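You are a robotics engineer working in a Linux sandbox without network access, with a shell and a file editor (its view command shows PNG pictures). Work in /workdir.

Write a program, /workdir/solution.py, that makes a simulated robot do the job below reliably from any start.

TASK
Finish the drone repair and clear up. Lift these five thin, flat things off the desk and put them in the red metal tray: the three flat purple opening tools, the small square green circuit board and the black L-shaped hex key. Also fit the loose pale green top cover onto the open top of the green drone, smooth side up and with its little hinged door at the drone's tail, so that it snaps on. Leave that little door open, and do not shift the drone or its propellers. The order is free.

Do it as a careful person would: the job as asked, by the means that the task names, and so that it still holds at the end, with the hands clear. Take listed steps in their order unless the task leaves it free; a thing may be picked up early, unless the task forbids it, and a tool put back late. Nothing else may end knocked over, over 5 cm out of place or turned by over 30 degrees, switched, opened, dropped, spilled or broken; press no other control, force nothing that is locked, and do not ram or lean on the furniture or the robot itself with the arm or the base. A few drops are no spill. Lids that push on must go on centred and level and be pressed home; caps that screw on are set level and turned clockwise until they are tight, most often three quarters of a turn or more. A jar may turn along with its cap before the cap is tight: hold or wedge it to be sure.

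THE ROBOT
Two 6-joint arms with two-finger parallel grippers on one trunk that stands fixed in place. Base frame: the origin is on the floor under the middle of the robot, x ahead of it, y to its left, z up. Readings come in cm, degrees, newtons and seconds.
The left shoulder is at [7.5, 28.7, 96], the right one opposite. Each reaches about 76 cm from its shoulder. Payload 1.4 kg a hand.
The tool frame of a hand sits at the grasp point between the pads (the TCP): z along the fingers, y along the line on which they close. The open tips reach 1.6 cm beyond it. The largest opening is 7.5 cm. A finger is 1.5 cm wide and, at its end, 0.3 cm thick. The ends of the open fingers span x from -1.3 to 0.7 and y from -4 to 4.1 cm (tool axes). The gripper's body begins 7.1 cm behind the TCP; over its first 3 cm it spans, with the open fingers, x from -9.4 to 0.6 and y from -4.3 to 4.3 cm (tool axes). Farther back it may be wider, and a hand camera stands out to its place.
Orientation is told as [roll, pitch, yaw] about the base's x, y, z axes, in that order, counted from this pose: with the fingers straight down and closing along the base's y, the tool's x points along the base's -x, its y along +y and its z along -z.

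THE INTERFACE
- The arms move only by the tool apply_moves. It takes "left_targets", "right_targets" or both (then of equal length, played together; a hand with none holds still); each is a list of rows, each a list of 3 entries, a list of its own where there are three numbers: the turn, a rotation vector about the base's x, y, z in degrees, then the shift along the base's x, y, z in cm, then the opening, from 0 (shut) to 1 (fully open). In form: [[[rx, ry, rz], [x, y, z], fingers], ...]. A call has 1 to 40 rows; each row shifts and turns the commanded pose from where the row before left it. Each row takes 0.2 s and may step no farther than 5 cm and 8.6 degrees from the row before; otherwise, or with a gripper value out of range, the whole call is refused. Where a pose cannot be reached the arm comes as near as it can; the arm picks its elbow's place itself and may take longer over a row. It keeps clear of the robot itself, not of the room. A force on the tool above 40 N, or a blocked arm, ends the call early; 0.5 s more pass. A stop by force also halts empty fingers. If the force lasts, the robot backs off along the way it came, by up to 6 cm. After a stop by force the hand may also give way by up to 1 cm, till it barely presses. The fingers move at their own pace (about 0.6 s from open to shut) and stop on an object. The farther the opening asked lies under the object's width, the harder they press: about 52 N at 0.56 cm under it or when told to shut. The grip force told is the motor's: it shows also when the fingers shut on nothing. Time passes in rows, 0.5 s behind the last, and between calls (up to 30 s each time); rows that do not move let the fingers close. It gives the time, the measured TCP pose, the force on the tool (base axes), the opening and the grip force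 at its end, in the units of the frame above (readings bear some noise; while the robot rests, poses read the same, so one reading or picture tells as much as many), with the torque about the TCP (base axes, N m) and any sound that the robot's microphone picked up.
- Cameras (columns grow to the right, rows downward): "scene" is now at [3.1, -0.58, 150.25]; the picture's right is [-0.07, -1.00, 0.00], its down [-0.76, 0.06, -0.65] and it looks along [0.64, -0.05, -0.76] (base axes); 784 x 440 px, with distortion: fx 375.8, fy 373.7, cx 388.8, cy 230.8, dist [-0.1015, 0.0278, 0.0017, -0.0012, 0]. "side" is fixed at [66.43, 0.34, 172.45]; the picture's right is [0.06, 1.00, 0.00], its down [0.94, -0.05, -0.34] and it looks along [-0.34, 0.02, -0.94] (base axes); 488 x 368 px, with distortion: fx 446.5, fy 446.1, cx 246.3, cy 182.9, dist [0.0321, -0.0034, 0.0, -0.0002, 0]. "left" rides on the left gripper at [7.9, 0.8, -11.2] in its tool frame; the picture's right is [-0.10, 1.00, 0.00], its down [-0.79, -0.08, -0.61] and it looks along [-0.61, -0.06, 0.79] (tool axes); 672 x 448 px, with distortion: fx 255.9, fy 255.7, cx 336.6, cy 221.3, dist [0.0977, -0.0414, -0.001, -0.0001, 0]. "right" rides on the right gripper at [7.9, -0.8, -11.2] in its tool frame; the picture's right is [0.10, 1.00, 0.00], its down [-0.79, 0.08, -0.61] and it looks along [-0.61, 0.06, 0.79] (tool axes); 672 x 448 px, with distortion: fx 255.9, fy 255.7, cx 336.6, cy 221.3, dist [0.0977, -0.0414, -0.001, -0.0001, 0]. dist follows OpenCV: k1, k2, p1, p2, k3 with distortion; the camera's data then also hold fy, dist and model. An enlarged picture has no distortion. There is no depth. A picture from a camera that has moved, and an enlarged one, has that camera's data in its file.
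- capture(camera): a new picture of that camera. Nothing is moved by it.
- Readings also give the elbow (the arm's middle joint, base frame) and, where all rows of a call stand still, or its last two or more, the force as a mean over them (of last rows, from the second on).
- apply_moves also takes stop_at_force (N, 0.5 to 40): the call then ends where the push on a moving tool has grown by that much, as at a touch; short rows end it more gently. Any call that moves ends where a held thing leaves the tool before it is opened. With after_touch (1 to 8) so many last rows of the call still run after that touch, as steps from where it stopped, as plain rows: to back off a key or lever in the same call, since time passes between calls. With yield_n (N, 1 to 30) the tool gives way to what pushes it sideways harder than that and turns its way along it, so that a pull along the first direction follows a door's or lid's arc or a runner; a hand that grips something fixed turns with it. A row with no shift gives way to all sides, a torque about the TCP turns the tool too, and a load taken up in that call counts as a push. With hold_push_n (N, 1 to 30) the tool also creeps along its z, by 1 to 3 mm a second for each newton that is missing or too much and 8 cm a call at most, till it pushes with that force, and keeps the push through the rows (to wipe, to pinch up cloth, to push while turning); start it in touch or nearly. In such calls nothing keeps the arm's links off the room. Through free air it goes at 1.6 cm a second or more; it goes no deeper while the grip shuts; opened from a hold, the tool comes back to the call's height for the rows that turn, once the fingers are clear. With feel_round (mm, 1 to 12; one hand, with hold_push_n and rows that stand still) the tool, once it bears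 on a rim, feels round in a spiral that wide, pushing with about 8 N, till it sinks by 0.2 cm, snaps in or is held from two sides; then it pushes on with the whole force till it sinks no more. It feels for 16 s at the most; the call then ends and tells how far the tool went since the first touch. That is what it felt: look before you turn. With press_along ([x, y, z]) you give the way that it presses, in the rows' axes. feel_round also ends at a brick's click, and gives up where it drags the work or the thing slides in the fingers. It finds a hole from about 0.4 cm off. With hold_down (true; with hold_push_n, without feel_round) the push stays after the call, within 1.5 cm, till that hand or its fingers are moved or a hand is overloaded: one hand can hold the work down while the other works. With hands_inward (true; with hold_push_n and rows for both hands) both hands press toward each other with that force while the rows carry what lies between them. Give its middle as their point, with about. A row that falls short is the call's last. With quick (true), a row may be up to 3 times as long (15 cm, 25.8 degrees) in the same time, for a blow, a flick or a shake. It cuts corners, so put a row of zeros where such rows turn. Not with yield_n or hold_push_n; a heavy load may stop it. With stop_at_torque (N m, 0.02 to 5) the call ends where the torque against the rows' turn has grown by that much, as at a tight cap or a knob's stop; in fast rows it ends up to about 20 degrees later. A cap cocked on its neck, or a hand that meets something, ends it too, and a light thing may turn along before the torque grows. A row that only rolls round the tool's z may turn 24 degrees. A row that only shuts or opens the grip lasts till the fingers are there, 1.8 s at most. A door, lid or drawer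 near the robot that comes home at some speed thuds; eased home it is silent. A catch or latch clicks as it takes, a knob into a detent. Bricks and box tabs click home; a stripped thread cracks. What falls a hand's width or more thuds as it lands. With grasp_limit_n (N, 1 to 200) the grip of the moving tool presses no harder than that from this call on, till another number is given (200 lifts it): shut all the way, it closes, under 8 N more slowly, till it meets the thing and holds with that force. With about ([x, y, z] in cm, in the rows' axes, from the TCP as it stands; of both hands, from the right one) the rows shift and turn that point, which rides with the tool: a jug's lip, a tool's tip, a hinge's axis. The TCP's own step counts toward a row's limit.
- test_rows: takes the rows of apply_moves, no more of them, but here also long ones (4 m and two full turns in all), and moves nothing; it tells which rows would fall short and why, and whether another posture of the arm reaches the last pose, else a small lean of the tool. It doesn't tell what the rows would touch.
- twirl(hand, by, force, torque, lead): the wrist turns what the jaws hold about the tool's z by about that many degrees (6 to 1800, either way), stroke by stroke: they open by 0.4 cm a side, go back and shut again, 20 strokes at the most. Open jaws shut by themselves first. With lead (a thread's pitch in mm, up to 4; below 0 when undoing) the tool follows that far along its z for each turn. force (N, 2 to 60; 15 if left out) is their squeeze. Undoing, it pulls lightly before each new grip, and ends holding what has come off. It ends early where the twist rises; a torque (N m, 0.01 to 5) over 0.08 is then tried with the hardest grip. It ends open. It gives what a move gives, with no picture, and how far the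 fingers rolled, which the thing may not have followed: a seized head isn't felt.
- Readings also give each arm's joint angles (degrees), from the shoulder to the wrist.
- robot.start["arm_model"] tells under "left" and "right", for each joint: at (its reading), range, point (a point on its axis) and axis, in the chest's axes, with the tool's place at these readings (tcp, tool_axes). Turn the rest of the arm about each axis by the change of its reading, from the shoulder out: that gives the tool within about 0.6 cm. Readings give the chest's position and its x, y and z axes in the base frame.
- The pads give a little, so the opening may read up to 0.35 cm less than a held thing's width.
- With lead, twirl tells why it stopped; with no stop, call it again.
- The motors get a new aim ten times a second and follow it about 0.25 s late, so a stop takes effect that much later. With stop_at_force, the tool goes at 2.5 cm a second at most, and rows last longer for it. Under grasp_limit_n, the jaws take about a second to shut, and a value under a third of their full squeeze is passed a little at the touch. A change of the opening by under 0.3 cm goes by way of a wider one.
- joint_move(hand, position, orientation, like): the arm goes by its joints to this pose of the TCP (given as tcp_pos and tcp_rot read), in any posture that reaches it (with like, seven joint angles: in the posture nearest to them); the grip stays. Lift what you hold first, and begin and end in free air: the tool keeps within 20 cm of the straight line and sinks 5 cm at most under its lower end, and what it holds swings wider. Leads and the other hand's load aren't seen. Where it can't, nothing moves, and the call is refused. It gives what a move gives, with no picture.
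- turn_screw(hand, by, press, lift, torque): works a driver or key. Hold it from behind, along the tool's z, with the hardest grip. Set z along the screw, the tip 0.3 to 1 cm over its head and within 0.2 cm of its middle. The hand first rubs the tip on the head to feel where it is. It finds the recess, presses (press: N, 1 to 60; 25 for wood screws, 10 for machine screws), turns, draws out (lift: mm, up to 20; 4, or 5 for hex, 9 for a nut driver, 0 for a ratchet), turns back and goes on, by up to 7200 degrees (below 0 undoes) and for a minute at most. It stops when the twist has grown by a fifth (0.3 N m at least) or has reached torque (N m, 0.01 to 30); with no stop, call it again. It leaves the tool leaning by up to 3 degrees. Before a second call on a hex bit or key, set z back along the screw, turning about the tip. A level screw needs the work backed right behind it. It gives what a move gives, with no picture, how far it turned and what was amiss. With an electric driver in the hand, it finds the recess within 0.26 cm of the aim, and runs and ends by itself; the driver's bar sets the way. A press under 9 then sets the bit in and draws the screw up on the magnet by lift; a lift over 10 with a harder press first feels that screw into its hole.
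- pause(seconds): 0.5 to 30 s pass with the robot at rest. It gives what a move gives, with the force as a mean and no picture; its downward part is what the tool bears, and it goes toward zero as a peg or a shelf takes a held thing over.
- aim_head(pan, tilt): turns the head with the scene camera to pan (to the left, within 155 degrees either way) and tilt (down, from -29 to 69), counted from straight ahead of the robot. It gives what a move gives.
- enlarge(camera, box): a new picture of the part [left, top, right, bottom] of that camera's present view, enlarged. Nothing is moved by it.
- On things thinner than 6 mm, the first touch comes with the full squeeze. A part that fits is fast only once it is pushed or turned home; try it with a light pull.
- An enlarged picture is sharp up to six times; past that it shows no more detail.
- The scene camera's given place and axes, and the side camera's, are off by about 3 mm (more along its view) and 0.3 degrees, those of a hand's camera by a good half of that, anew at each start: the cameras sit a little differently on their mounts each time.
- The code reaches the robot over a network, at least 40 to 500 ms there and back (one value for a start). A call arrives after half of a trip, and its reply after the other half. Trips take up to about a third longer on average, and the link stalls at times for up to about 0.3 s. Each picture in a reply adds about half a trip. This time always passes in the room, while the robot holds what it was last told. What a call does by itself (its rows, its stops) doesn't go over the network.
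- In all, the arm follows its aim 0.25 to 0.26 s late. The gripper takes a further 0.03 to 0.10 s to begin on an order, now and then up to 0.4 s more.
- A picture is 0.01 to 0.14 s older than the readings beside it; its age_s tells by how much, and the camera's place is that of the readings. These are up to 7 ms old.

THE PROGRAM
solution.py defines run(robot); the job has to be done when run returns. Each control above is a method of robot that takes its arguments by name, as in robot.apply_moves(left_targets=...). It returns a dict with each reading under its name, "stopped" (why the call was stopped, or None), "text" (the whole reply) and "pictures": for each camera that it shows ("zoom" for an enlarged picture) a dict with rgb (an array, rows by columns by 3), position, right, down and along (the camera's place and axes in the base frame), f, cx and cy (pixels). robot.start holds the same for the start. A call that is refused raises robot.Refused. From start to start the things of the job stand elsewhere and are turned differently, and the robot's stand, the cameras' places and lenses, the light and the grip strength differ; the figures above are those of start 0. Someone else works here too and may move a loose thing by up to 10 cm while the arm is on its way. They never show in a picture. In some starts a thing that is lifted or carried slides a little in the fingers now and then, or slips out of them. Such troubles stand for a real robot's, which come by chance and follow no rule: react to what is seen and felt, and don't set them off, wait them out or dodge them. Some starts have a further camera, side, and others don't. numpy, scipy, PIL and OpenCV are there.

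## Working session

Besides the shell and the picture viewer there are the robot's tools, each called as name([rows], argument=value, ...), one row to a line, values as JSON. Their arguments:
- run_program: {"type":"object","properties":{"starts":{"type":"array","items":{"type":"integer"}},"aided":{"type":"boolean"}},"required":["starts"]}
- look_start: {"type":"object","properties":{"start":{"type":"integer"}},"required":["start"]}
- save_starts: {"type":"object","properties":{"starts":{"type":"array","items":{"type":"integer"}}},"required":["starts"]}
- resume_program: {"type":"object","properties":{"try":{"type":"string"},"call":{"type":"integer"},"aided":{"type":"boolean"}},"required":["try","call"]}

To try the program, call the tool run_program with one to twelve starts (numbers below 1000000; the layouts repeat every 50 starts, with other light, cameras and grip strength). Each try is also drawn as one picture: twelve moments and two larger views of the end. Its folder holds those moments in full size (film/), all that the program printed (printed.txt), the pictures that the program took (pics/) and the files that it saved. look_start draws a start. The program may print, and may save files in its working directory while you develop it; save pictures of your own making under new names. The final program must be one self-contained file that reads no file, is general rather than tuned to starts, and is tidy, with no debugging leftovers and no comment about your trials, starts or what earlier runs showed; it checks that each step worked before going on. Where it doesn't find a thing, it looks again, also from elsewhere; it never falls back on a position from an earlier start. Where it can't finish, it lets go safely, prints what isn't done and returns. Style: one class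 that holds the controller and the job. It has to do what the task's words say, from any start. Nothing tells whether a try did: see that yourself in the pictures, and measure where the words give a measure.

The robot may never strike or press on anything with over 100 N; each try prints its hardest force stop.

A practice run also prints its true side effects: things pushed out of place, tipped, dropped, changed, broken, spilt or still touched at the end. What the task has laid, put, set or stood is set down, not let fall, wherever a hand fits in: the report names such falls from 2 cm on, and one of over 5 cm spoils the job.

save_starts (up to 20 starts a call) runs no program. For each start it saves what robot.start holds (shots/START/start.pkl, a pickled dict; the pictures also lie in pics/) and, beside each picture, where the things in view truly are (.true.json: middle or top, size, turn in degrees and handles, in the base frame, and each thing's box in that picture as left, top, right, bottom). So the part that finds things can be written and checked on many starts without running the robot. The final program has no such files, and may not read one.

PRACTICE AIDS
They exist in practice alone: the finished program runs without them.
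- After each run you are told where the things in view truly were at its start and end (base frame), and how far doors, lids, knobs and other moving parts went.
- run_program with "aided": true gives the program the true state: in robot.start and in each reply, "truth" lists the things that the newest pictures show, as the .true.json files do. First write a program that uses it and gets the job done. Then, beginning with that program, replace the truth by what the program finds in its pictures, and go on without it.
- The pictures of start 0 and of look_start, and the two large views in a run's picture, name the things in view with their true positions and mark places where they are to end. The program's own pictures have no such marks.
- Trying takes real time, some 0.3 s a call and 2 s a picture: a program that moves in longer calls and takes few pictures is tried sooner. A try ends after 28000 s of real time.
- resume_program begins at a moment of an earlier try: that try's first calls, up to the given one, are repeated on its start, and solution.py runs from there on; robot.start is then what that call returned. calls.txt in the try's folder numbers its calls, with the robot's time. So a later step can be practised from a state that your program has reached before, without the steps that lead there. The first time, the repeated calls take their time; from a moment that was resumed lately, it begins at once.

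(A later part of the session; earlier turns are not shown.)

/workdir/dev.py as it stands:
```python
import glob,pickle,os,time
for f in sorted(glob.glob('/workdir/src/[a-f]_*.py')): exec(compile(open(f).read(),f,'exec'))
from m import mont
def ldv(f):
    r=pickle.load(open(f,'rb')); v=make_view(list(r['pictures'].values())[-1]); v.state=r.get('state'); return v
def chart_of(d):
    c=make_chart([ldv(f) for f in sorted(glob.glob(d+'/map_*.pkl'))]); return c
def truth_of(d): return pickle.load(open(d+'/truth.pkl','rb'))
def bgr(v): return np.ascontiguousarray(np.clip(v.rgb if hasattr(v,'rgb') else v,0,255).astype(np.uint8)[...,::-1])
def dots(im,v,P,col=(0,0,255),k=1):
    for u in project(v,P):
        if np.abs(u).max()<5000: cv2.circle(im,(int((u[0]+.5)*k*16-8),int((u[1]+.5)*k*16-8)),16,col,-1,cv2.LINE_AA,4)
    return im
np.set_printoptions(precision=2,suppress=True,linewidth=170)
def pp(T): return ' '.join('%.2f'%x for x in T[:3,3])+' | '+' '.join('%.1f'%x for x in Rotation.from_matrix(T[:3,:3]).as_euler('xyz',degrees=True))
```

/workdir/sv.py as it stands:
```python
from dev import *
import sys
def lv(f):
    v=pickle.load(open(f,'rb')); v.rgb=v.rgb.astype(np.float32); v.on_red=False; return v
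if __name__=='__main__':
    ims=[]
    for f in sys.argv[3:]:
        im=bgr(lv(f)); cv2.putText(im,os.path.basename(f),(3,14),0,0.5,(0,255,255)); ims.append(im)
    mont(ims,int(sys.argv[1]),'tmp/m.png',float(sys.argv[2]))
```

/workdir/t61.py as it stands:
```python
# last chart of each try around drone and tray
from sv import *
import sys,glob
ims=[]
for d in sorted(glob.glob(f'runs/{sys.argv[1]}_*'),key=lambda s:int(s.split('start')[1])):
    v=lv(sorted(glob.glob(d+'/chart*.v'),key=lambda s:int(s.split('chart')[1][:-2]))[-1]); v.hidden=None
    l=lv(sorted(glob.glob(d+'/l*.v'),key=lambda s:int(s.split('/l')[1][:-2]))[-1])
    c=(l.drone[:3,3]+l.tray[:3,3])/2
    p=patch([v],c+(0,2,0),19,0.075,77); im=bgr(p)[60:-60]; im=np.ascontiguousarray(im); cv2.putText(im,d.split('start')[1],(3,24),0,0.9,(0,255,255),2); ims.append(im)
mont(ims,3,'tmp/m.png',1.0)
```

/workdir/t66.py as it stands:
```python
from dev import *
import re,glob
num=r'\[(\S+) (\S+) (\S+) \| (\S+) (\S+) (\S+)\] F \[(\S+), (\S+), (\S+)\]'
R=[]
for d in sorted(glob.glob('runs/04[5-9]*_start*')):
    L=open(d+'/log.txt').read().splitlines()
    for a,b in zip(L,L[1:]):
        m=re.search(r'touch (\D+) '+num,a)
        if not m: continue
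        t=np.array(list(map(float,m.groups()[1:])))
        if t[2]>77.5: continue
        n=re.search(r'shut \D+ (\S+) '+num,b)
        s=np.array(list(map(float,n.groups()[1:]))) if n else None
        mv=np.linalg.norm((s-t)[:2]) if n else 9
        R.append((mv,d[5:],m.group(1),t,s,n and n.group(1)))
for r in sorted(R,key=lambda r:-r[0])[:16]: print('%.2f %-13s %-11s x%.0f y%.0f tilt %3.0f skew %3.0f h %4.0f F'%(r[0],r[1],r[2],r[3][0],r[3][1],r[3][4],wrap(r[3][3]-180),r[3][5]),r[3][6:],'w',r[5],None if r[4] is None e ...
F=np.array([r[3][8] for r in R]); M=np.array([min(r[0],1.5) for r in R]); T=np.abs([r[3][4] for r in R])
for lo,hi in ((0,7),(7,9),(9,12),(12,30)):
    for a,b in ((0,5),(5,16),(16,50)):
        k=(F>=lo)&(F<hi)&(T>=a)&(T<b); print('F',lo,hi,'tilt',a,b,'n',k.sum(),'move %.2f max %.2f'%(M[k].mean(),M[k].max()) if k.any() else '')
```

run_program(starts=[82,86,75,107,116,118])

```text
start 82: the program ran to its end; ended at 684 s after 336 calls; force stops 0; side effects: spare motor board was let fall 3 cm into its place; picture: runs/048_start82/film.png
truly, at the start (base frame, cm): hex key middle [37.8, -12.6, 75.2], turned -107.0 degrees; red battery tray top [51.5, 5.9, 75.2], turned -159.0 degrees; wide opening wedge middle [54.5, -8.6, 75.2], turned -131.0 degrees; pry tool middle [51.7, -14.6, 75.2], turned 86.0 degrees; steel case opener middle [50.3, -28.8, 75.2], turned 62.0 degrees; spare motor board middle [37.2, -30.3, 75.1], turned -91.0 degrees; camera drone middle [48.5, 20.6, 77.1], turned -99.0 degrees; rear right second propeller blade middle [38.4, 9.5, 78.2], turned to -0.2 degrees (shut 0.0, open 360.0); rear right motor middle [39.0, 12.7, 77.5], turned to -0.0 degrees (shut 0.0, open 360.0); rear right first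 propeller blade middle [41.7, 12.3, 78.2], turned to 0.5 degrees (shut 0.0, open 360.0); rear right drone arm middle [40.6, 14.6, 76.6], turned to -0.0 degrees (shut 0.0, open 100.0); front right second propeller blade middle [51.8, 8.4, 80.4], turned to -0.4 degrees (shut 0.0, open 360.0); front right motor middle [51.7, 11.5, 79.7], turned to 0.1 degrees (shut 0.0, open 360.0); chipped propeller blade middle [39.5, 28.2, 78.0], turned to -0.2 degrees (shut 0.0, open 360.0); front right drone arm middle [51.3, 12.9, 78.3], turned to 0.0 degrees (shut 0.0, open 100.0); rear left first propeller blade middle [41.5, 28.1, 77.9], turned to 0.1 degrees (shut 0.0, open 360.0)
truly, at the end (base frame, cm): hex key middle [50.7, 5.5, 75.4], turned -89.0 degrees; red battery tray top [51.4, 6.1, 75.2], turned -159.0 degrees; wide opening wedge middle [52.5, 5.5, 76.1], turned -27.0 degrees; pry tool middle [53.0, 3.2, 75.5], turned -46.0 degrees; steel case opener middle [52.1, 2.8, 75.9], turned 98.0 degrees; spare motor board middle [51.0, 2.4, 76.3], turned -75.0 degrees; camera drone middle [48.7, 20.6, 77.1], turned -100.0 degrees; chipped propeller blade middle [39.8, 28.2, 77.9], turned to -0.2 degrees (shut 0.0, open 360.0); rear left first propeller blade middle [41.8, 28.1, 77.9], turned to 0.8 degrees (shut 0.0, open 360.0); rear left drone arm middle [42.4, 28.7, 76.4], turned to 0.0 degrees (shut 0.0, open 100.0); battery door middle [42.6, 21.7, 79.5], turned to 0.1 degrees (shut 75.0, open 0.0); front left first propeller blade middle [52.6, 27.4, 80.0], turned to 0.6 degrees (shut 0.0, open 360.0); front left second propeller blade middle [52.3, 26.4, 80.2], turned to 0.1 degrees (shut 0.0, open 360.0); screw of the front left first propeller blade middle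 [54.3, 29.4, 80.1], turned -103.0 degrees
truly, parts that move: rear right second propeller blade turns from 0 (shut) to 360 (open) degrees: -0.2 at the start, -0.6 to -0.2 on the way, -0.6 at the end; rear right motor turns from 0 (shut) to 360 (open) degrees: -0 at the start, -0 to -0 on the way, -0 at the end; rear right first propeller blade turns from 0 (shut) to 360 (open) degrees: 0.5 at the start, 0.5 to 1 on the way, 1 at the end; rear right drone arm turns from 0 (shut) to 100 (open) degrees: -0 at the start, -0 to -0 on the way, -0 at the end; front right second propeller blade turns from 0 (shut) to 360 (open) degrees: -0.4 at the start, -0.4 to 0.1 on the way, 0.1 at the end; front right motor turns from 0 (shut) to 360 (open) degrees: 0.1 at the start, 0.1 to 0.6 on the way, 0.6 at the end; chipped propeller blade turns from 0 (shut) to 360 (open) degrees: -0.2 at the start, -0.2 to -0.2 on the way, -0.2 at the end; front right drone arm turns from 0 (shut) to 100 (open) degrees: 0 at the start, 0 to 2.2 on the way, 0.1 at the end
Setback: the fingers missed the wedge
Setback: the right arm stopped in row 4 (right hand): the held thing left the tool; the commanded pose is now the measured one
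Setback: the right arm stopped in row 4 (right hand): the held thing left the tool; the commanded pose is now the measured one
Setback: the right arm stopped in row 3 (right hand): the held thing left the tool; the commanded pose is now the measured one
Done: the five things are in the tray and the cover is on the drone.
snapped True t 684.3 cpu 224

start 86: the program ran to its end; ended at 567 s after 309 calls; force stops 0; side effects: none; picture: runs/048_start86/film.png
truly, at the start (base frame, cm): hex key middle [33.1, -23.9, 75.2], turned -108.0 degrees; red battery tray top [47.5, -1.0, 75.2], turned -92.0 degrees; wide opening wedge middle [32.8, -0.7, 75.2], turned 36.0 degrees; pry tool middle [49.8, -12.2, 75.2], turned -48.0 degrees; steel case opener middle [44.8, -32.1, 75.2], turned 120.0 degrees; spare motor board middle [34.6, -39.8, 75.1], turned 69.0 degrees; camera drone middle [41.3, 14.2, 77.0], turned 96.0 degrees; front left second propeller blade middle [39.3, 7.6, 80.2], turned to 0.0 degrees (shut 0.0, open 360.0); front left first propeller blade middle [39.3, 6.7, 80.0], turned to 0.0 degrees (shut 0.0, open 360.0); front left motor middle [38.2, 4.7, 79.5], turned to -0.0 degrees (shut 0.0, open 360.0); front right first propeller blade middle [33.4, 21.4, 80.1], turned to -0.0 degrees (shut 0.0, open 360.0); drone camera middle [35.0, 13.0, 77.1], turned to 0.0 degrees (shut 0.0, open -85.0); front left drone arm middle [38.6, 6.1, 78.1], turned to 0.0 degrees (shut 0.0, open 100.0); front right motor middle [35.9, 22.2, 79.5], turned to 0.0 degrees (shut 0.0, open 360.0); front right drone arm middle [36.6, 20.9, 78.1], turned to 0.0 degrees (shut 0.0, open 100.0); front right second propeller blade middle [34.9, 25.2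, 80.1], turned to -0.0 degrees (shut 0.0, open 360.0)
truly, at the end (base frame, cm): hex key middle [47.5, -2.2, 75.4], turned 150.0 degrees; red battery tray top [47.5, -1.0, 75.2], turned -92.0 degrees; wide opening wedge middle [48.9, -2.8, 75.3], turned -114.0 degrees; pry tool middle [47.2, 0.8, 75.4], turned -120.0 degrees; steel case opener middle [45.7, -1.3, 75.7], turned 160.0 degrees; spare motor board middle [49.3, -0.5, 76.0], turned 82.0 degrees; camera drone middle [41.1, 14.7, 77.0], turned 93.0 degrees; front right second propeller blade middle [35.0, 26.0, 80.1], turned to 0.9 degrees (shut 0.0, open 360.0); screw of the front right second propeller blade middle [35.3, 23.4, 80.2], turned 92.0 degrees; front right first propeller blade middle [33.6, 22.1, 80.1], turned to 1.5 degrees (shut 0.0, open 360.0); screw of the front right first propeller blade middle [36.0, 22.7, 80.2], turned 92.0 degrees; front right motor middle [36.0, 23.0, 79.5], turned to 2.2 degrees (shut 0.0, open 360.0); front right drone arm middle [36.6, 21.6, 78.1], turned to 0.1 degrees (shut 0.0, open 100.0); rear right first propeller blade middle [45.9, 25.0, 78.0], turned to -8.6 degrees (shut 0.0, open 360.0); rear right second propeller blade middle [48.8, 27.8, 78.0], turned to -1.5 degrees (shut 0.0, open 360.0); screw of the rear right second propeller blade middle [48.2, 25.2, 78.1], turned 86.0 degrees
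truly, parts that move: front left second propeller blade turns from 0 (shut) to 360 (open) degrees: 0 at the start, -1.8 to 0 on the way, -1.8 at the end; front left first propeller blade turns from 0 (shut) to 360 (open) degrees: 0 at the start, -1.8 to 0 on the way, -1.7 at the end; front left motor turns from 0 (shut) to 360 (open) degrees: -0 at the start, -0 to -0 on the way, -0 at the end; front right first propeller blade turns from 0 (shut) to 360 (open) degrees: -0 at the start, -0 to 1.6 on the way, 1.5 at the end; drone camera turns from 0 (shut) to -85 (open) degrees: 0 at the start, 0 to 0 on the way, 0 at the end; front left drone arm turns from 0 (shut) to 100 (open) degrees: 0 at the start, 0 to 0 on the way, 0 at the end; front right motor turns from 0 (shut) to 360 (open) degrees: 0 at the start, 0 to 2.2 on the way, 2.2 at the end; front right drone arm turns from 0 (shut) to 100 (open) degrees: 0 at the start, 0 to 0.1 on the way, 0.1 at the end
Setback: the left arm stopped in row 17 (left hand): the held thing left the tool; the commanded pose is now the measured one
Done: the five things are in the tray and the cover is on the drone.
snapped True t 564.9 cpu 169

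start 75: the program ran to its end; ended at 424 s after 241 calls; force stops 0; side effects: none; picture: runs/048_start75/film.png
truly, at the start (base frame, cm): hex key middle [44.1, -24.1, 75.2], turned 3.0 degrees; red battery tray top [51.4, -3.9, 75.2], turned -99.0 degrees; wide opening wedge middle [44.8, -15.2, 75.2], turned 7.0 degrees; pry tool middle [56.2, -18.1, 75.2], turned 166.0 degrees; steel case opener middle [51.8, -33.1, 75.2], turned -115.0 degrees; spare motor board middle [42.0, -29.4, 75.1], turned 122.0 degrees; camera drone middle [46.6, 13.8, 77.0], turned 95.0 degrees; front left motor middle [43.5, 4.3, 79.5], turned to -0.0 degrees (shut 0.0, open 360.0); front left first propeller blade middle [44.6, 6.3, 80.0], turned to 0.0 degrees (shut 0.0, open 360.0); front left second propeller blade middle [44.6, 7.2, 80.2], turned to 0.0 degrees (shut 0.0, open 360.0); front left drone arm middle [43.9, 5.7, 78.1], turned to 0.0 degrees (shut 0.0, open 100.0); drone camera middle [40.3, 12.6, 77.1], turned to 0.0 degrees (shut 0.0, open -85.0); front right first propeller blade middle [38.7, 21.0, 80.1], turned to -0.0 degrees (shut 0.0, open 360.0); front right motor middle [41.2, 21.8, 79.5], turned to 0.0 degrees (shut 0.0, open 360.0); front right drone arm middle [41.9, 20.5, 78.1], turned to 0.0 degrees (shut 0.0, open 100.0); front right second propeller blade middle [40.2, 24.8, 80.1], turned to -0.0 degrees (shut 0.0, open 360.0)
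truly, at the end (base frame, cm): hex key middle [51.4, -2.8, 75.4], turned -10.0 degrees; red battery tray top [51.4, -3.9, 75.2], turned -99.0 degrees; wide opening wedge middle [47.5, -2.6, 75.8], turned -17.0 degrees; pry tool middle [50.9, -2.8, 75.8], turned 130.0 degrees; steel case opener middle [52.6, -4.4, 75.8], turned -49.0 degrees; spare motor board middle [49.8, -4.5, 76.2], turned 1.0 degrees; camera drone middle [46.6, 13.7, 77.0], turned 95.0 degrees; front right second propeller blade middle [40.3, 24.8, 80.1], turned to 0.0 degrees (shut 0.0, open 360.0); screw of the front right second propeller blade middle [40.6, 22.2, 80.2], turned 92.0 degrees; front right first propeller blade middle [38.8, 21.0, 80.1], turned to -0.0 degrees (shut 0.0, open 360.0); screw of the front right first propeller blade middle [41.2, 21.6, 80.2], turned 92.0 degrees; front right motor middle [41.2, 21.8, 79.5], turned to -0.0 degrees (shut 0.0, open 360.0); front right drone arm middle [41.9, 20.5, 78.1], turned to 0.1 degrees (shut 0.0, open 100.0)
truly, parts that move: front left motor turns from 0 (shut) to 360 (open) degrees: -0 at the start, -0 to -0 on the way, 0 at the end; front left first propeller blade turns from 0 (shut) to 360 (open) degrees: 0 at the start, 0 to 0 on the way, -0 at the end; front left second propeller blade turns from 0 (shut) to 360 (open) degrees: 0 at the start, 0 to 0 on the way, 0 at the end; front left drone arm turns from 0 (shut) to 100 (open) degrees: 0 at the start, 0 to 0 on the way, 0 at the end; drone camera turns from 0 (shut) to -85 (open) degrees: 0 at the start, 0 to 0 on the way, 0 at the end; front right first propeller blade turns from 0 (shut) to 360 (open) degrees: -0 at the start, -0 to -0 on the way, -0 at the end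; front right motor turns from 0 (shut) to 360 (open) degrees: 0 at the start, 0 to 0 on the way, -0 at the end; front right drone arm turns from 0 (shut) to 100 (open) degrees: 0 at the start, 0 to 0.1 on the way, 0.1 at the end
Done: the five things are in the tray and the cover is on the drone.
snapped True t 422.3 cpu 130

start 107: the program ran to its end; ended at 672 s after 396 calls; force stops 0; side effects: none; picture: runs/048_start107/film.png
truly, at the start (base frame, cm): hex key middle [39.0, -21.7, 75.2], turned 87.0 degrees; red battery tray top [50.4, -3.1, 75.2], turned 102.0 degrees; wide opening wedge middle [54.5, -14.5, 75.2], turned -56.0 degrees; pry tool middle [54.1, -25.5, 75.2], turned -10.0 degrees; steel case opener middle [46.3, -17.0, 75.2], turned -173.0 degrees; spare motor board middle [48.5, -39.0, 75.1], turned 131.0 degrees; camera drone middle [42.8, 13.1, 77.0], turned 107.0 degrees; front right first propeller blade middle [33.6, 18.5, 80.1], turned to -0.0 degrees (shut 0.0, open 360.0); front left second propeller blade middle [42.1, 6.2, 80.2], turned to 0.0 degrees (shut 0.0, open 360.0); front left first propeller blade middle [42.3, 5.3, 80.0], turned to 0.0 degrees (shut 0.0, open 360.0); drone camera middle [36.8, 10.6, 77.1], turned to 0.0 degrees (shut 0.0, open -85.0); front right motor middle [35.8, 19.8, 79.5], turned to 0.0 degrees (shut 0.0, open 360.0); front left motor middle [41.7, 3.2, 79.5], turned to -0.0 degrees (shut 0.0, open 360.0); front right second propeller blade middle [34.3, 22.6, 80.1], turned to -0.0 degrees (shut 0.0, open 360.0); front right drone arm middle [36.8, 18.7, 78.1], turned to 0.0 degrees (shut 0.0, open 100.0); front left drone arm middle [41.7, 4.6, 78.1], turned to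 0.0 degrees (shut 0.0, open 100.0)
truly, at the end (base frame, cm): hex key middle [50.0, -2.5, 75.4], turned -30.0 degrees; red battery tray top [50.4, -3.1, 75.2], turned 102.0 degrees; wide opening wedge middle [48.5, -2.0, 75.8], turned -27.0 degrees; pry tool middle [51.6, -2.5, 75.6], turned -35.0 degrees; steel case opener middle [48.7, -3.5, 76.3], turned -124.0 degrees; spare motor board middle [52.0, -2.6, 76.2], turned 99.0 degrees; camera drone middle [43.0, 13.1, 77.0], turned 108.0 degrees; front right second propeller blade middle [34.4, 22.6, 80.1], turned to -0.4 degrees (shut 0.0, open 360.0); screw of the front right second propeller blade middle [35.2, 20.1, 80.2], turned 104.0 degrees; front right first propeller blade middle [33.8, 18.5, 80.1], turned to -0.0 degrees (shut 0.0, open 360.0); screw of the front right first propeller blade middle [36.0, 19.6, 80.2], turned 104.0 degrees; front right motor middle [35.9, 19.8, 79.5], turned to 0.0 degrees (shut 0.0, open 360.0); front right drone arm middle [36.9, 18.7, 78.1], turned to 0.0 degrees (shut 0.0, open 100.0); rear right second propeller blade middle [46.9, 27.6, 78.0], turned to -0.0 degrees (shut 0.0, open 360.0); rear right first propeller blade middle [45.2, 23.6, 78.0], turned to 0.0 degrees (shut 0.0, open 360.0); screw of the rear right second propeller blade middle [47.2, 24.9, 78.1], turned 104.0 degrees
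truly, parts that move: front right first propeller blade turns from 0 (shut) to 360 (open) degrees: -0 at the start, -0 to -0 on the way, -0 at the end; front left second propeller blade turns from 0 (shut) to 360 (open) degrees: 0 at the start, -0.2 to 0.1 on the way, 0.1 at the end; front left first propeller blade turns from 0 (shut) to 360 (open) degrees: 0 at the start, -0.2 to 0.2 on the way, 0.2 at the end; drone camera turns from 0 (shut) to -85 (open) degrees: 0 at the start, 0 to 0.1 on the way, 0.1 at the end; front right motor turns from 0 (shut) to 360 (open) degrees: 0 at the start, 0 to 0 on the way, 0 at the end; front left motor turns from 0 (shut) to 360 (open) degrees: -0 at the start, -0 to -0 on the way, 0 at the end; front right second propeller blade turns from 0 (shut) to 360 (open) degrees: -0 at the start, -0.4 to -0 on the way, -0.4 at the end; front right drone arm turns from 0 (shut) to 100 (open) degrees: 0 at the start, 0 to 0.3 on the way, 0 at the end
Setback: the right arm stopped in row 19 (right hand): the held thing left the tool; the commanded pose is now the measured one
Setback: the cover has not snapped on
Done: the five things are in the tray and the cover is on the drone.
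snapped True t 670.5 cpu 194

start 116: the program ran to its end; ended at 422 s after 245 calls; force stops 0; side effects: none; picture: runs/048_start116/film.png
truly, at the start (base frame, cm): hex key middle [34.0, -18.0, 75.2], turned 90.0 degrees; red battery tray top [41.5, -2.8, 75.2], turned 90.0 degrees; wide opening wedge middle [42.4, -16.8, 75.2], turned 178.0 degrees; pry tool middle [48.6, -14.0, 75.2], turned -28.0 degrees; steel case opener middle [49.7, -22.6, 75.2], turned -49.0 degrees; spare motor board middle [40.5, -35.2, 75.1], turned -78.0 degrees; camera drone middle [40.3, 12.0, 77.0], turned -152.0 degrees; front right second propeller blade middle [32.5, 2.0, 80.1], turned to -0.0 degrees (shut 0.0, open 360.0); front right motor middle [34.9, 4.0, 79.5], turned to 0.0 degrees (shut 0.0, open 360.0); front right first propeller blade middle [36.6, 2.0, 80.1], turned to -0.0 degrees (shut 0.0, open 360.0); rear right first propeller blade middle [29.6, 12.4, 78.0], turned to 0.0 degrees (shut 0.0, open 360.0); front right drone arm middle [35.9, 5.1, 78.1], turned to 0.0 degrees (shut 0.0, open 100.0); rear right second propeller blade middle [25.3, 13.4, 78.0], turned to -0.0 degrees (shut 0.0, open 360.0); rear right motor middle [28.4, 14.8, 77.4], turned to 0.0 degrees (shut 0.0, open 360.0); rear right drone arm middle [30.8, 14.8, 76.5], turned to 0.0 degrees (shut 0.0, open 100.0); front left second propeller blade middle [47.2, 12.6, 80.2], turned to 0.0 degrees (shut 0.0, open 360.0)
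truly, at the end (base frame, cm): hex key middle [41.6, -2.5, 75.4], turned -8.0 degrees; red battery tray top [41.5, -2.8, 75.2], turned 90.0 degrees; wide opening wedge middle [42.4, -3.5, 75.8], turned -130.0 degrees; pry tool middle [44.6, -2.6, 75.7], turned 15.0 degrees; steel case opener middle [40.6, -3.4, 76.0], turned -33.0 degrees; spare motor board middle [39.9, -4.4, 76.2], turned 7.0 degrees; camera drone middle [40.3, 12.0, 77.0], turned -152.0 degrees; chipped propeller blade middle [41.0, 23.7, 78.1], turned to 0.0 degrees (shut 0.0, open 360.0); screw of the chipped propeller blade middle [43.6, 24.0, 78.2], turned -156.0 degrees; battery door middle [37.5, 17.6, 79.5], turned to 0.1 degrees (shut 75.0, open 0.0); rear left first propeller blade middle [42.1, 22.1, 78.0], turned to 0.0 degrees (shut 0.0, open 360.0); rear right motor middle [28.3, 14.8, 77.4], turned to 0.0 degrees (shut 0.0, open 360.0); rear left motor middle [44.0, 24.0, 77.4], turned to 0.0 degrees (shut 0.0, open 360.0); rear right second propeller blade middle [25.3, 13.4, 78.0], turned to 0.0 degrees (shut 0.0, open 360.0); screw of the rear left first propeller blade middle [44.5, 23.6, 78.1], turned -156.0 degrees; rear right drone arm middle [30.8, 14.7, 76.5], turned to 0.0 degrees (shut 0.0, open 100.0)
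truly, parts that move: front right second propeller blade turns from 0 (shut) to 360 (open) degrees: -0 at the start, -0 to -0 on the way, -0 at the end; front right motor turns from 0 (shut) to 360 (open) degrees: 0 at the start, 0 to 0 on the way, 0 at the end; front right first propeller blade turns from 0 (shut) to 360 (open) degrees: -0 at the start, -0 to -0 on the way, -0 at the end; rear right first propeller blade turns from 0 (shut) to 360 (open) degrees: 0 at the start, 0 to 0 on the way, 0 at the end; front right drone arm turns from 0 (shut) to 100 (open) degrees: 0 at the start, 0 to 0 on the way, 0 at the end; rear right second propeller blade turns from 0 (shut) to 360 (open) degrees: -0 at the start, -0 to -0 on the way, 0 at the end; rear right motor turns from 0 (shut) to 360 (open) degrees: 0 at the start, 0 to 0 on the way, 0 at the end; rear right drone arm turns from 0 (shut) to 100 (open) degrees: 0 at the start, 0 to 0 on the way, 0 at the end
Done: the five things are in the tray and the cover is on the drone.
snapped True t 421.1 cpu 144

start 118: the program ran to its end; ended at 541 s after 284 calls; force stops 0; side effects: none; picture: runs/048_start118/film.png
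truly, at the start (base frame, cm): hex key middle [40.1, -18.3, 75.2], turned -88.0 degrees; red battery tray top [48.0, -1.5, 75.2], turned 15.0 degrees; wide opening wedge middle [47.1, -16.5, 75.2], turned -47.0 degrees; pry tool middle [57.7, -19.8, 75.2], turned 6.0 degrees; steel case opener middle [43.7, -28.3, 75.2], turned -73.0 degrees; spare motor board middle [52.4, -26.5, 75.1], turned 102.0 degrees; camera drone middle [43.3, 14.3, 77.0], turned 2.0 degrees; front left second propeller blade middle [36.8, 16.7, 80.2], turned to 0.0 degrees (shut 0.0, open 360.0); front left first propeller blade middle [35.9, 16.8, 80.0], turned to 0.0 degrees (shut 0.0, open 360.0); front left motor middle [34.0, 17.9, 79.5], turned to -0.0 degrees (shut 0.0, open 360.0); rear left first propeller blade middle [37.4, 6.0, 78.0], turned to 0.0 degrees (shut 0.0, open 360.0); front left drone arm middle [35.4, 17.5, 78.1], turned to 0.0 degrees (shut 0.0, open 100.0); rear left motor middle [34.8, 5.0, 77.4], turned to 0.0 degrees (shut 0.0, open 360.0); chipped propeller blade middle [37.7, 4.0, 78.1], turned to -0.0 degrees (shut 0.0, open 360.0); rear left drone arm middle [36.7, 6.4, 76.5], turned to 0.0 degrees (shut 0.0, open 100.0); drone camera middle [42.5, 20.7, 77.1], turned to 0.0 degrees (shut 0.0, open -85.0)
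truly, at the end (base frame, cm): hex key middle [49.5, -1.2, 75.4], turned -84.0 degrees; red battery tray top [48.0, -1.5, 75.2], turned 15.0 degrees; wide opening wedge middle [46.6, -2.6, 75.4], turned 13.0 degrees; pry tool middle [45.4, -3.2, 75.4], turned -167.0 degrees; steel case opener middle [50.1, -2.3, 75.6], turned 74.0 degrees; spare motor board middle [50.9, -2.1, 75.9], turned -165.0 degrees; camera drone middle [43.4, 14.1, 77.0], turned 2.0 degrees; screw of the front left second propeller blade middle [34.6, 18.1, 80.3], turned -1.0 degrees; front left motor middle [34.1, 17.7, 79.5], turned to 0.3 degrees (shut 0.0, open 360.0); front left first propeller blade middle [36.0, 16.6, 80.0], turned to 0.8 degrees (shut 0.0, open 360.0); front left drone arm middle [35.4, 17.3, 78.1], turned to 0.0 degrees (shut 0.0, open 100.0); front left second propeller blade middle [36.9, 16.5, 80.2], turned to 0.7 degrees (shut 0.0, open 360.0); drone camera middle [42.5, 20.5, 77.1], turned to 0.0 degrees (shut 0.0, open -85.0); front right first propeller blade middle [51.0, 21.6, 80.1], turned to -0.1 degrees (shut 0.0, open 360.0); drone top cover middle [43.0, 14.9, 79.0], turned 2.0 degrees
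truly, parts that move: front left second propeller blade turns from 0 (shut) to 360 (open) degrees: 0 at the start, 0 to 0.7 on the way, 0.7 at the end; front left first propeller blade turns from 0 (shut) to 360 (open) degrees: 0 at the start, 0 to 0.8 on the way, 0.8 at the end; front left motor turns from 0 (shut) to 360 (open) degrees: -0 at the start, -0 to 0.3 on the way, 0.3 at the end; rear left first propeller blade turns from 0 (shut) to 360 (open) degrees: 0 at the start, 0 to 0 on the way, 0 at the end; front left drone arm turns from 0 (shut) to 100 (open) degrees: 0 at the start, 0 to 0.1 on the way, 0 at the end; rear left motor turns from 0 (shut) to 360 (open) degrees: 0 at the start, 0 to 0 on the way, 0 at the end; chipped propeller blade turns from 0 (shut) to 360 (open) degrees: -0 at the start, -0 to -0 on the way, -0 at the end; rear left drone arm turns from 0 (shut) to 100 (open) degrees: 0 at the start, 0 to 0 on the way, 0 at the end
Setback: the right arm stopped in row 6 (right hand): the held thing left the tool; the commanded pose is now the measured one
Done: the five things are in the tray and the cover is on the drone.
snapped True t 538.7 cpu 164
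```

```bash
cd /workdir; grep -h "EVENT None\|EVENT thud\|low\|berth\|plan " runs/048_start82/log.txt | sed 's/stopped in row/row/; s/(right hand): the held thing left the tool; the commanded pose is now the measured one//' | cut -c1-150; echo; grep "plan cover\|seated\|EVENT\|drone \|lifted\|examined\|hold cover\|shut cover" runs/048_start86/log.txt | grep -v stock | sed 's/the held thing left the tool; the commanded pose is now the measured one//' | cut -c1-150; echo; grep "plan cover\|seated\|EVENT snap\|drone \|lifted\|examined\|hold cover\|shut cover" runs/048_start107/log.txt | grep -v stock | cut -c1-150
```

```text
  41 L01 plan hex key right 36.44 -11.40 75.15 h73 t20 s0 op2.3 cost 1.8/5.3 -> 49.16 6.64 77.47 h90 t40 s-0
  74 L05 low [44.76 -5.93 77.34 | -2.1 9.7 -100.5]
  78 L06 berth 2.89 [48.91 4.61 78.44 | 180.0 40.0 -90.0]
 102 L08 plan wedge right 52.22 -6.87 75.15 h-46 t20 s3 op3.5 cost 2.8/5.5 -> 50.10 1.56 75.89 h15 t20 s0
 144 L10 plan wedge right 53.14 -7.68 75.15 h-50 t20 s3 op3.5 cost 3.1/6.5 -> 51.12 2.19 76.32 h15 t30 s0
 189 L13 EVENT None row 4  52.90 -7.77 76.04 h-49 t20 s2
 198 L13 plan pry tool right 51.72 -14.50 75.15 h0 t20 s0 op2.5 cost 1.6/4.8 -> 52.14 2.78 76.55 h45 t30 s0
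 247 L16 EVENT None row 4  52.04 -14.55 76.71 h0 t21 s0
 255 L16 plan pry tool right 50.31 -18.31 75.15 h-9 t20 s0 op2.5 cost 1.8/4.7 -> 52.06 2.84 76.68 h60 t30 s0
 312 L20 low [53.25 -4.97 77.09 | -2.2 7.1 -131.9]
 315 L21 berth 2.36 [51.08 1.85 77.80 | -180.0 30.0 -128.0]
 342 L23 plan case opener right 49.74 -28.63 75.15 h-30 t20 s0 op4.0 cost 1.6/5.7 -> 52.28 2.58 76.88 h15 t30 s0
 382 L27 low [53.22 -3.71 76.90 | 0.2 9.4 -163.3]
 384 L28 berth 4.15 [50.91 2.33 78.26 | -180.0 30.0 -173.0]
 406 L30 plan board right 37.29 -30.12 75.15 h-1 t20 s0 op6.2 cost 1.6/13.5 -> 51.17 2.14 78.96 h15 t40 s0
 444 L34 low [49.46 -6.46 77.32 | -0.6 -16.8 11.4]
 447 L35 berth 11.30 [50.11 2.02 80.18 | 180.0 40.0 -165.0]
 479 L39 plan cover left 47.28 36.44 75.22 h-87 t30 s0 op7.2 cost 2.4/6.4 -> 47.91 20.92 78.34 h-5 t32 s-3
 535 L46 plan wedge right 52.82 -8.27 75.22 h-49 t30 s0 op3.5 cost 3.1/9.7 -> 52.02 2.75 77.03 h60 t30 s0
 577 L50 low [54.80 -7.69 77.10 | -1.8 5.9 -34.4]
 586 L51 berth 6.48 [51.65 2.37 78.36 | -180.0 30.0 -120.0]
 597 L51 EVENT None row 3  51.87 3.00 78.58 h60 t30 s0

 350 L38 drone 0.91 [41.23 13.99 75.05 | 0.2 -0.2 -171.5]
 350 L38 plan cover left SLIDE 42.36 31.28 75.00 h93 t-0 s0 by [-1.55  5.8   0.  ]
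 390 L42 drone 0.91 [41.22 14.02 75.08 | -0.1 -0.5 -171.6]
 390 L42 plan cover left 41.00 35.22 75.06 h97 t10 s0 op7.2 cost 1.1/3.3 -> 41.90 13.77 78.35 h8 t7 s1
 414 L44 shut cover 5.36 [40.92 34.81 76.90 | 179.9 9.9 -83.4] F [-0.2, 0.7, 10.9]
 414 L45 hold cover 0.85 [0.15 -0.02 -0.20 | -1.8 -0.2 -0.1]
 418 L46 hold cover 0.85 [0.01 0.01 0.04 | -0.7 -0.1 0.2]
 425 L46 EVENT None stopped in row 17 (left hand):  41.63 17.37 82.46 h24 t7 s-0
 445 L47 examined 0.87 [40.58 19.43 78.28 | -0.7 -11.3 -154.3] [-1.03 -5.44 -0.13 | 1.2 -9.6 17.2]
 445 L47 plan cover left 42.21 19.77 78.11 h25 t9 s1 op7.2 cost 1.9/2.8 -> 41.00 35.32 75.15 h97 t20 s0
 468 L49 shut cover 5.31 [42.08 19.46 80.08 | 180.0 8.8 -154.3] F [-2.3, 0.4, 2.7]
 468 L50 hold cover 0.77 [-0.02 0.02 -0.03 | 0.1 -0.0 2.0]
 470 L51 hold cover 0.74 [0.04 0.02 -0.02 | -0.4 -0.5 -0.2]
 470 L51 lifted 0.35 0.80
 474 L52 hold cover 0.79 [0.03 0.03 -0.01 | -0.1 -0.2 -0.1]
 498 L54 drone 0.92 [41.00 14.57 75.05 | 0.1 -0.4 -173.5]
 498 L54 plan cover left 41.05 34.90 75.00 h97 t-0 s0 op7.2 cost 2.0/4.2 -> 41.34 14.27 78.32 h6 t-3 s1
 522 L56 shut cover 5.38 [40.70 34.83 76.91 | -180.0 -0.1 -84.3] F [-3.0, 0.4, 10.9]
 522 L57 hold cover 0.85 [0.02 0.05 -0.05 | -2.3 -2.2 1.8]
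 526 L58 hold cover 0.87 [0.01 -0.00 0.04 | -0.5 -0.0 0.2]
 533 L59 hold cover 0.76 [0.05 0.01 -0.05 | 0.2 -0.6 0.1]
 540 L60 hold cover 0.77 [0.09 0.06 -0.01 | 0.0 -0.4 -0.2]
 551 L60 EVENT snap None 41.36 14.26 78.69 h4 t1 s-1
 558 L61 seated 0.73 True [0.07 0.01 -0.04 | -0.7 -0.9 -0.5]

 381 L43 drone 0.90 [43.13 12.85 75.03 | 0.1 0.1 -160.1]
 381 L43 plan cover left SLIDE 47.84 31.29 75.00 h92 t-0 s0 by [2.35 8.69 0.  ]
 420 L47 drone 0.89 [43.12 12.86 75.02 | 0.0 0.1 -160.1]
 420 L47 plan cover left 50.24 39.23 75.06 h92 t10 s-0 op7.2 cost 1.1/3.3 -> 43.81 12.74 78.30 h20 t7 s1
 441 L49 shut cover 5.31 [50.19 38.86 76.90 | 179.9 10.0 -88.7] F [-6.0, -0.1, 8.3]
 441 L50 hold cover 0.85 [0.15 0.09 -0.05 | -0.9 -0.3 0.1]
 446 L51 hold cover 0.84 [0.10 -0.01 0.05 | -0.1 -1.4 1.2]
 452 L52 hold cover 0.77 [0.04 -0.00 -0.01 | -0.1 0.2 0.7]
 459 L53 hold cover 0.79 [-0.09 -0.01 -0.03 | 0.5 -1.1 -0.1]
 484 L54 seated 0.69 False [-0.24 0.03 -0.12 | 0.9 -0.8 0.9]
 508 L55 seated 0.68 False [-0.20 0.03 -0.20 | -1.2 -1.2 0.4]
 535 L56 seated 0.66 False [-0.18 0.06 -0.24 | 0.2 -0.6 0.5]
 553 L57 examined 0.80 [42.41 12.61 78.14 | -1.6 -3.9 -160.0] [-0.17 0.06 -0.21 | -0.4 -1.5 0.2]
 559 L58 seated 0.69 False [-0.17 0.06 -0.23 | 0.2 -0.9 0.5]
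 559 L58 plan cover left 43.67 12.64 78.05 h20 t-4 s2 op7.2 cost 2.6/3.5 -> 50.25 38.90 75.00 h92 t-0 s0
 575 L60 shut cover 5.43 [43.65 12.72 79.69 | 178.2 -3.9 -160.4] F [1.4, -0.8, 0.5]
 575 L61 hold cover 0.77 [0.06 0.10 0.04 | -0.5 -0.6 0.6]
 577 L62 hold cover 0.70 [0.11 0.04 0.02 | -0.8 1.8 0.2]
 577 L62 lifted 0.54 1.00
 582 L63 hold cover 0.78 [0.01 0.03 0.02 | -0.6 0.8 0.2]
 606 L65 drone 0.92 [43.12 12.81 75.02 | -0.0 -0.1 -160.1]
 606 L65 plan cover left 50.24 39.23 75.06 h92 t10 s-0 op7.2 cost 2.1/4.3 -> 43.82 12.69 78.34 h19 t7 s1
 627 L67 shut cover 5.38 [50.34 39.21 76.93 | -180.0 9.7 -87.8] F [-4.1, -1.1, 8.1]
 627 L68 hold cover 0.85 [0.03 0.08 -0.01 | -1.2 0.4 0.5]
 631 L69 hold cover 0.85 [0.05 -0.00 0.03 | -0.3 -0.0 0.1]
 638 L70 hold cover 0.83 [-0.04 -0.03 -0.03 | 0.4 -0.2 0.0]
 644 L71 hold cover 0.80 [0.03 -0.00 -0.06 | -0.2 -1.1 0.1]
 656 L71 EVENT snap None 43.85 12.84 78.62 h19 t7 s-0
 664 L72 seated 0.81 True [-0.10 -0.04 0.01 | 0.8 -0.0 0.6]
```

```bash
cd /workdir && python t61.py 048; python t66.py 2>/dev/null | grep 048; grep -h "touch" runs/048*/log.txt | awk '{gsub(/[\[\],]/,""); printf "%s ", $NF}'; echo; grep -h " low " runs/048*/log.txt | awk '{gsub(/[\[\],]/,""); printf "%s ", $6}'
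```

```text
0.85 048_start82   board       x37 y-30 tilt  20 skew  -0 h  180 F [-4.8  0.8 11.4] w 4.31 [ 0.85 -0.02  0.  ]
0.60 048_start75   pry tool    x55 y-18 tilt  20 skew  -1 h -101 F [-2.3 -0.5  6. ] w 0.79 [ 0.58  0.14 -0.03]
0.58 048_start82   wedge       x53 y-7 tilt  20 skew  -3 h  130 F [-4.2 -2.   8. ] w 1.60 [-0.45 -0.36 -0.07]
0.41 048_start86   board       x35 y-41 tilt  10 skew   0 h  159 F [-3.3  1.1 10.4] w 4.30 [ 0.4  -0.07  0.03]
8.9 6.7 8.4 8.3 6.8 8.4 8.5 2.0 9.1 8.3 10.2 7.9 6.8 9.4 10.3 5.6 6.4 4.5 6.1 5.8 5.8 9.2 7.2 8.1 6.0 6.6 6.8 7.9 9.7 5.8 8.0 6.4 8.6 9.2 11.4 7.6 5.6 14.0 9.0 7.6 8.7 10.4 11.5 3.1 10.6 
76.70 76.40 76.84 76.47 76.03 76.97 77.06 77.05 77.11 76.89 77.00 77.13 76.89 76.64 77.34 77.09 76.90 77.32 77.10 76.66 76.54 76.54 
```

View /workdir/tmp/m.png

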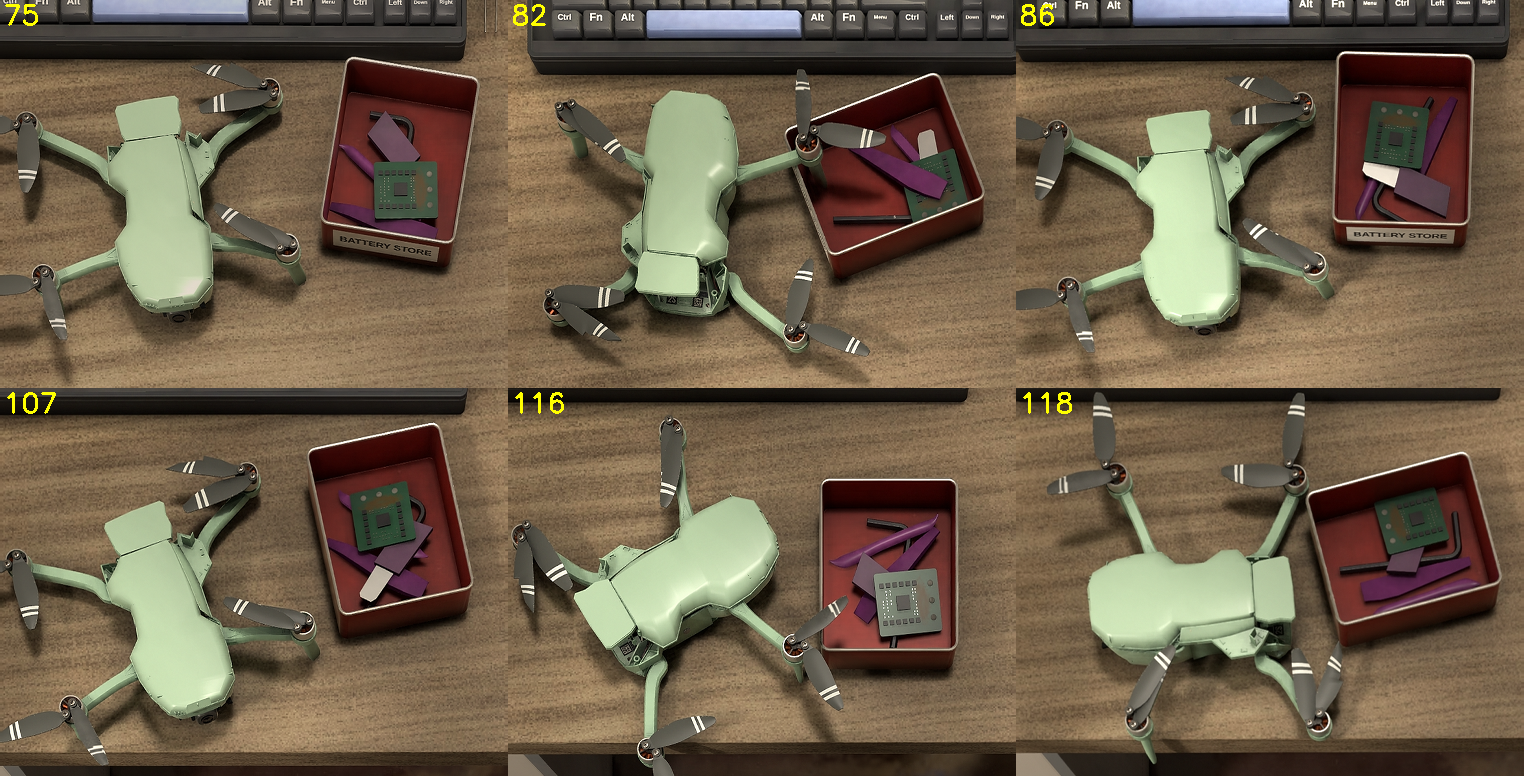

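```bash
cd /workdir; ls; wc -l src/*.py; cat mk.sh
```

```text
__pycache__
base.py
base2.py
dev.py
ed.py
fitm.py
geo.py
kin.py
lst.py
m.py
mk.sh
mont.py
pics
refit.py
runs
shots
sm.py
solution.py
src
start0
sv.py
t1.py
t10.py
t11.py
t12.py
t13.py
t14.py
t15.py
t16.py
t17.py
t18.py
t19.py
t2.py
t20.py
t21.py
t22.py
t23.py
t24.py
t25.py
t26.py
t27.py
t28.py
t29.py
t3.py
t30.py
t31.py
t32.py
t33.py
t34.py
t35.py
t36.py
t37.py
t38.py
t39.py
t4.py
t40.py
t41.py
t42.py
t43.py
t44.py
t45.py
t46.py
t47.py
t48.py
t49.py
t5.py
t50.py
t51.py
t52.py
t6.py
t60.py
t61.py
t62.py
t63.py
t64.py
t65.py
t66.py
t67.py
t7.py
t8.py
t9.py
tmp
vis.py
x1.py
x10.py
x11.py
x12.py
x13.py
x14.py
x15.py
x16.py
x17.py
x18.py
x19.py
x2.py
x20.py
x21.py
x3.py
x4.py
x5.py
x6.py
x7.py
x8.py
x9.py
xbase.py
xdbg.py
zv.py
   87 src/a_head.py
  143 src/b_cam.py
  256 src/c_shapes.py
  107 src/d_things.py
   90 src/e_arm.py
  272 src/f_plan.py
  767 src/g_job.py
 1722 total
cd /workdir
if [ -n "$1" ]; then cat src/[a-g]_*.py $1 > solution.py
else cat src/[a-g]_*.py | python3 -c "
import sys,re
s=sys.stdin.read().replace('    def note(self, *a):\n        pass\n\n','')
sys.stdout.write(re.sub(r'(?m)^ *self\.note\(.*\n','',s))" > solution.py; fi
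python3 -m py_compile solution.py
```

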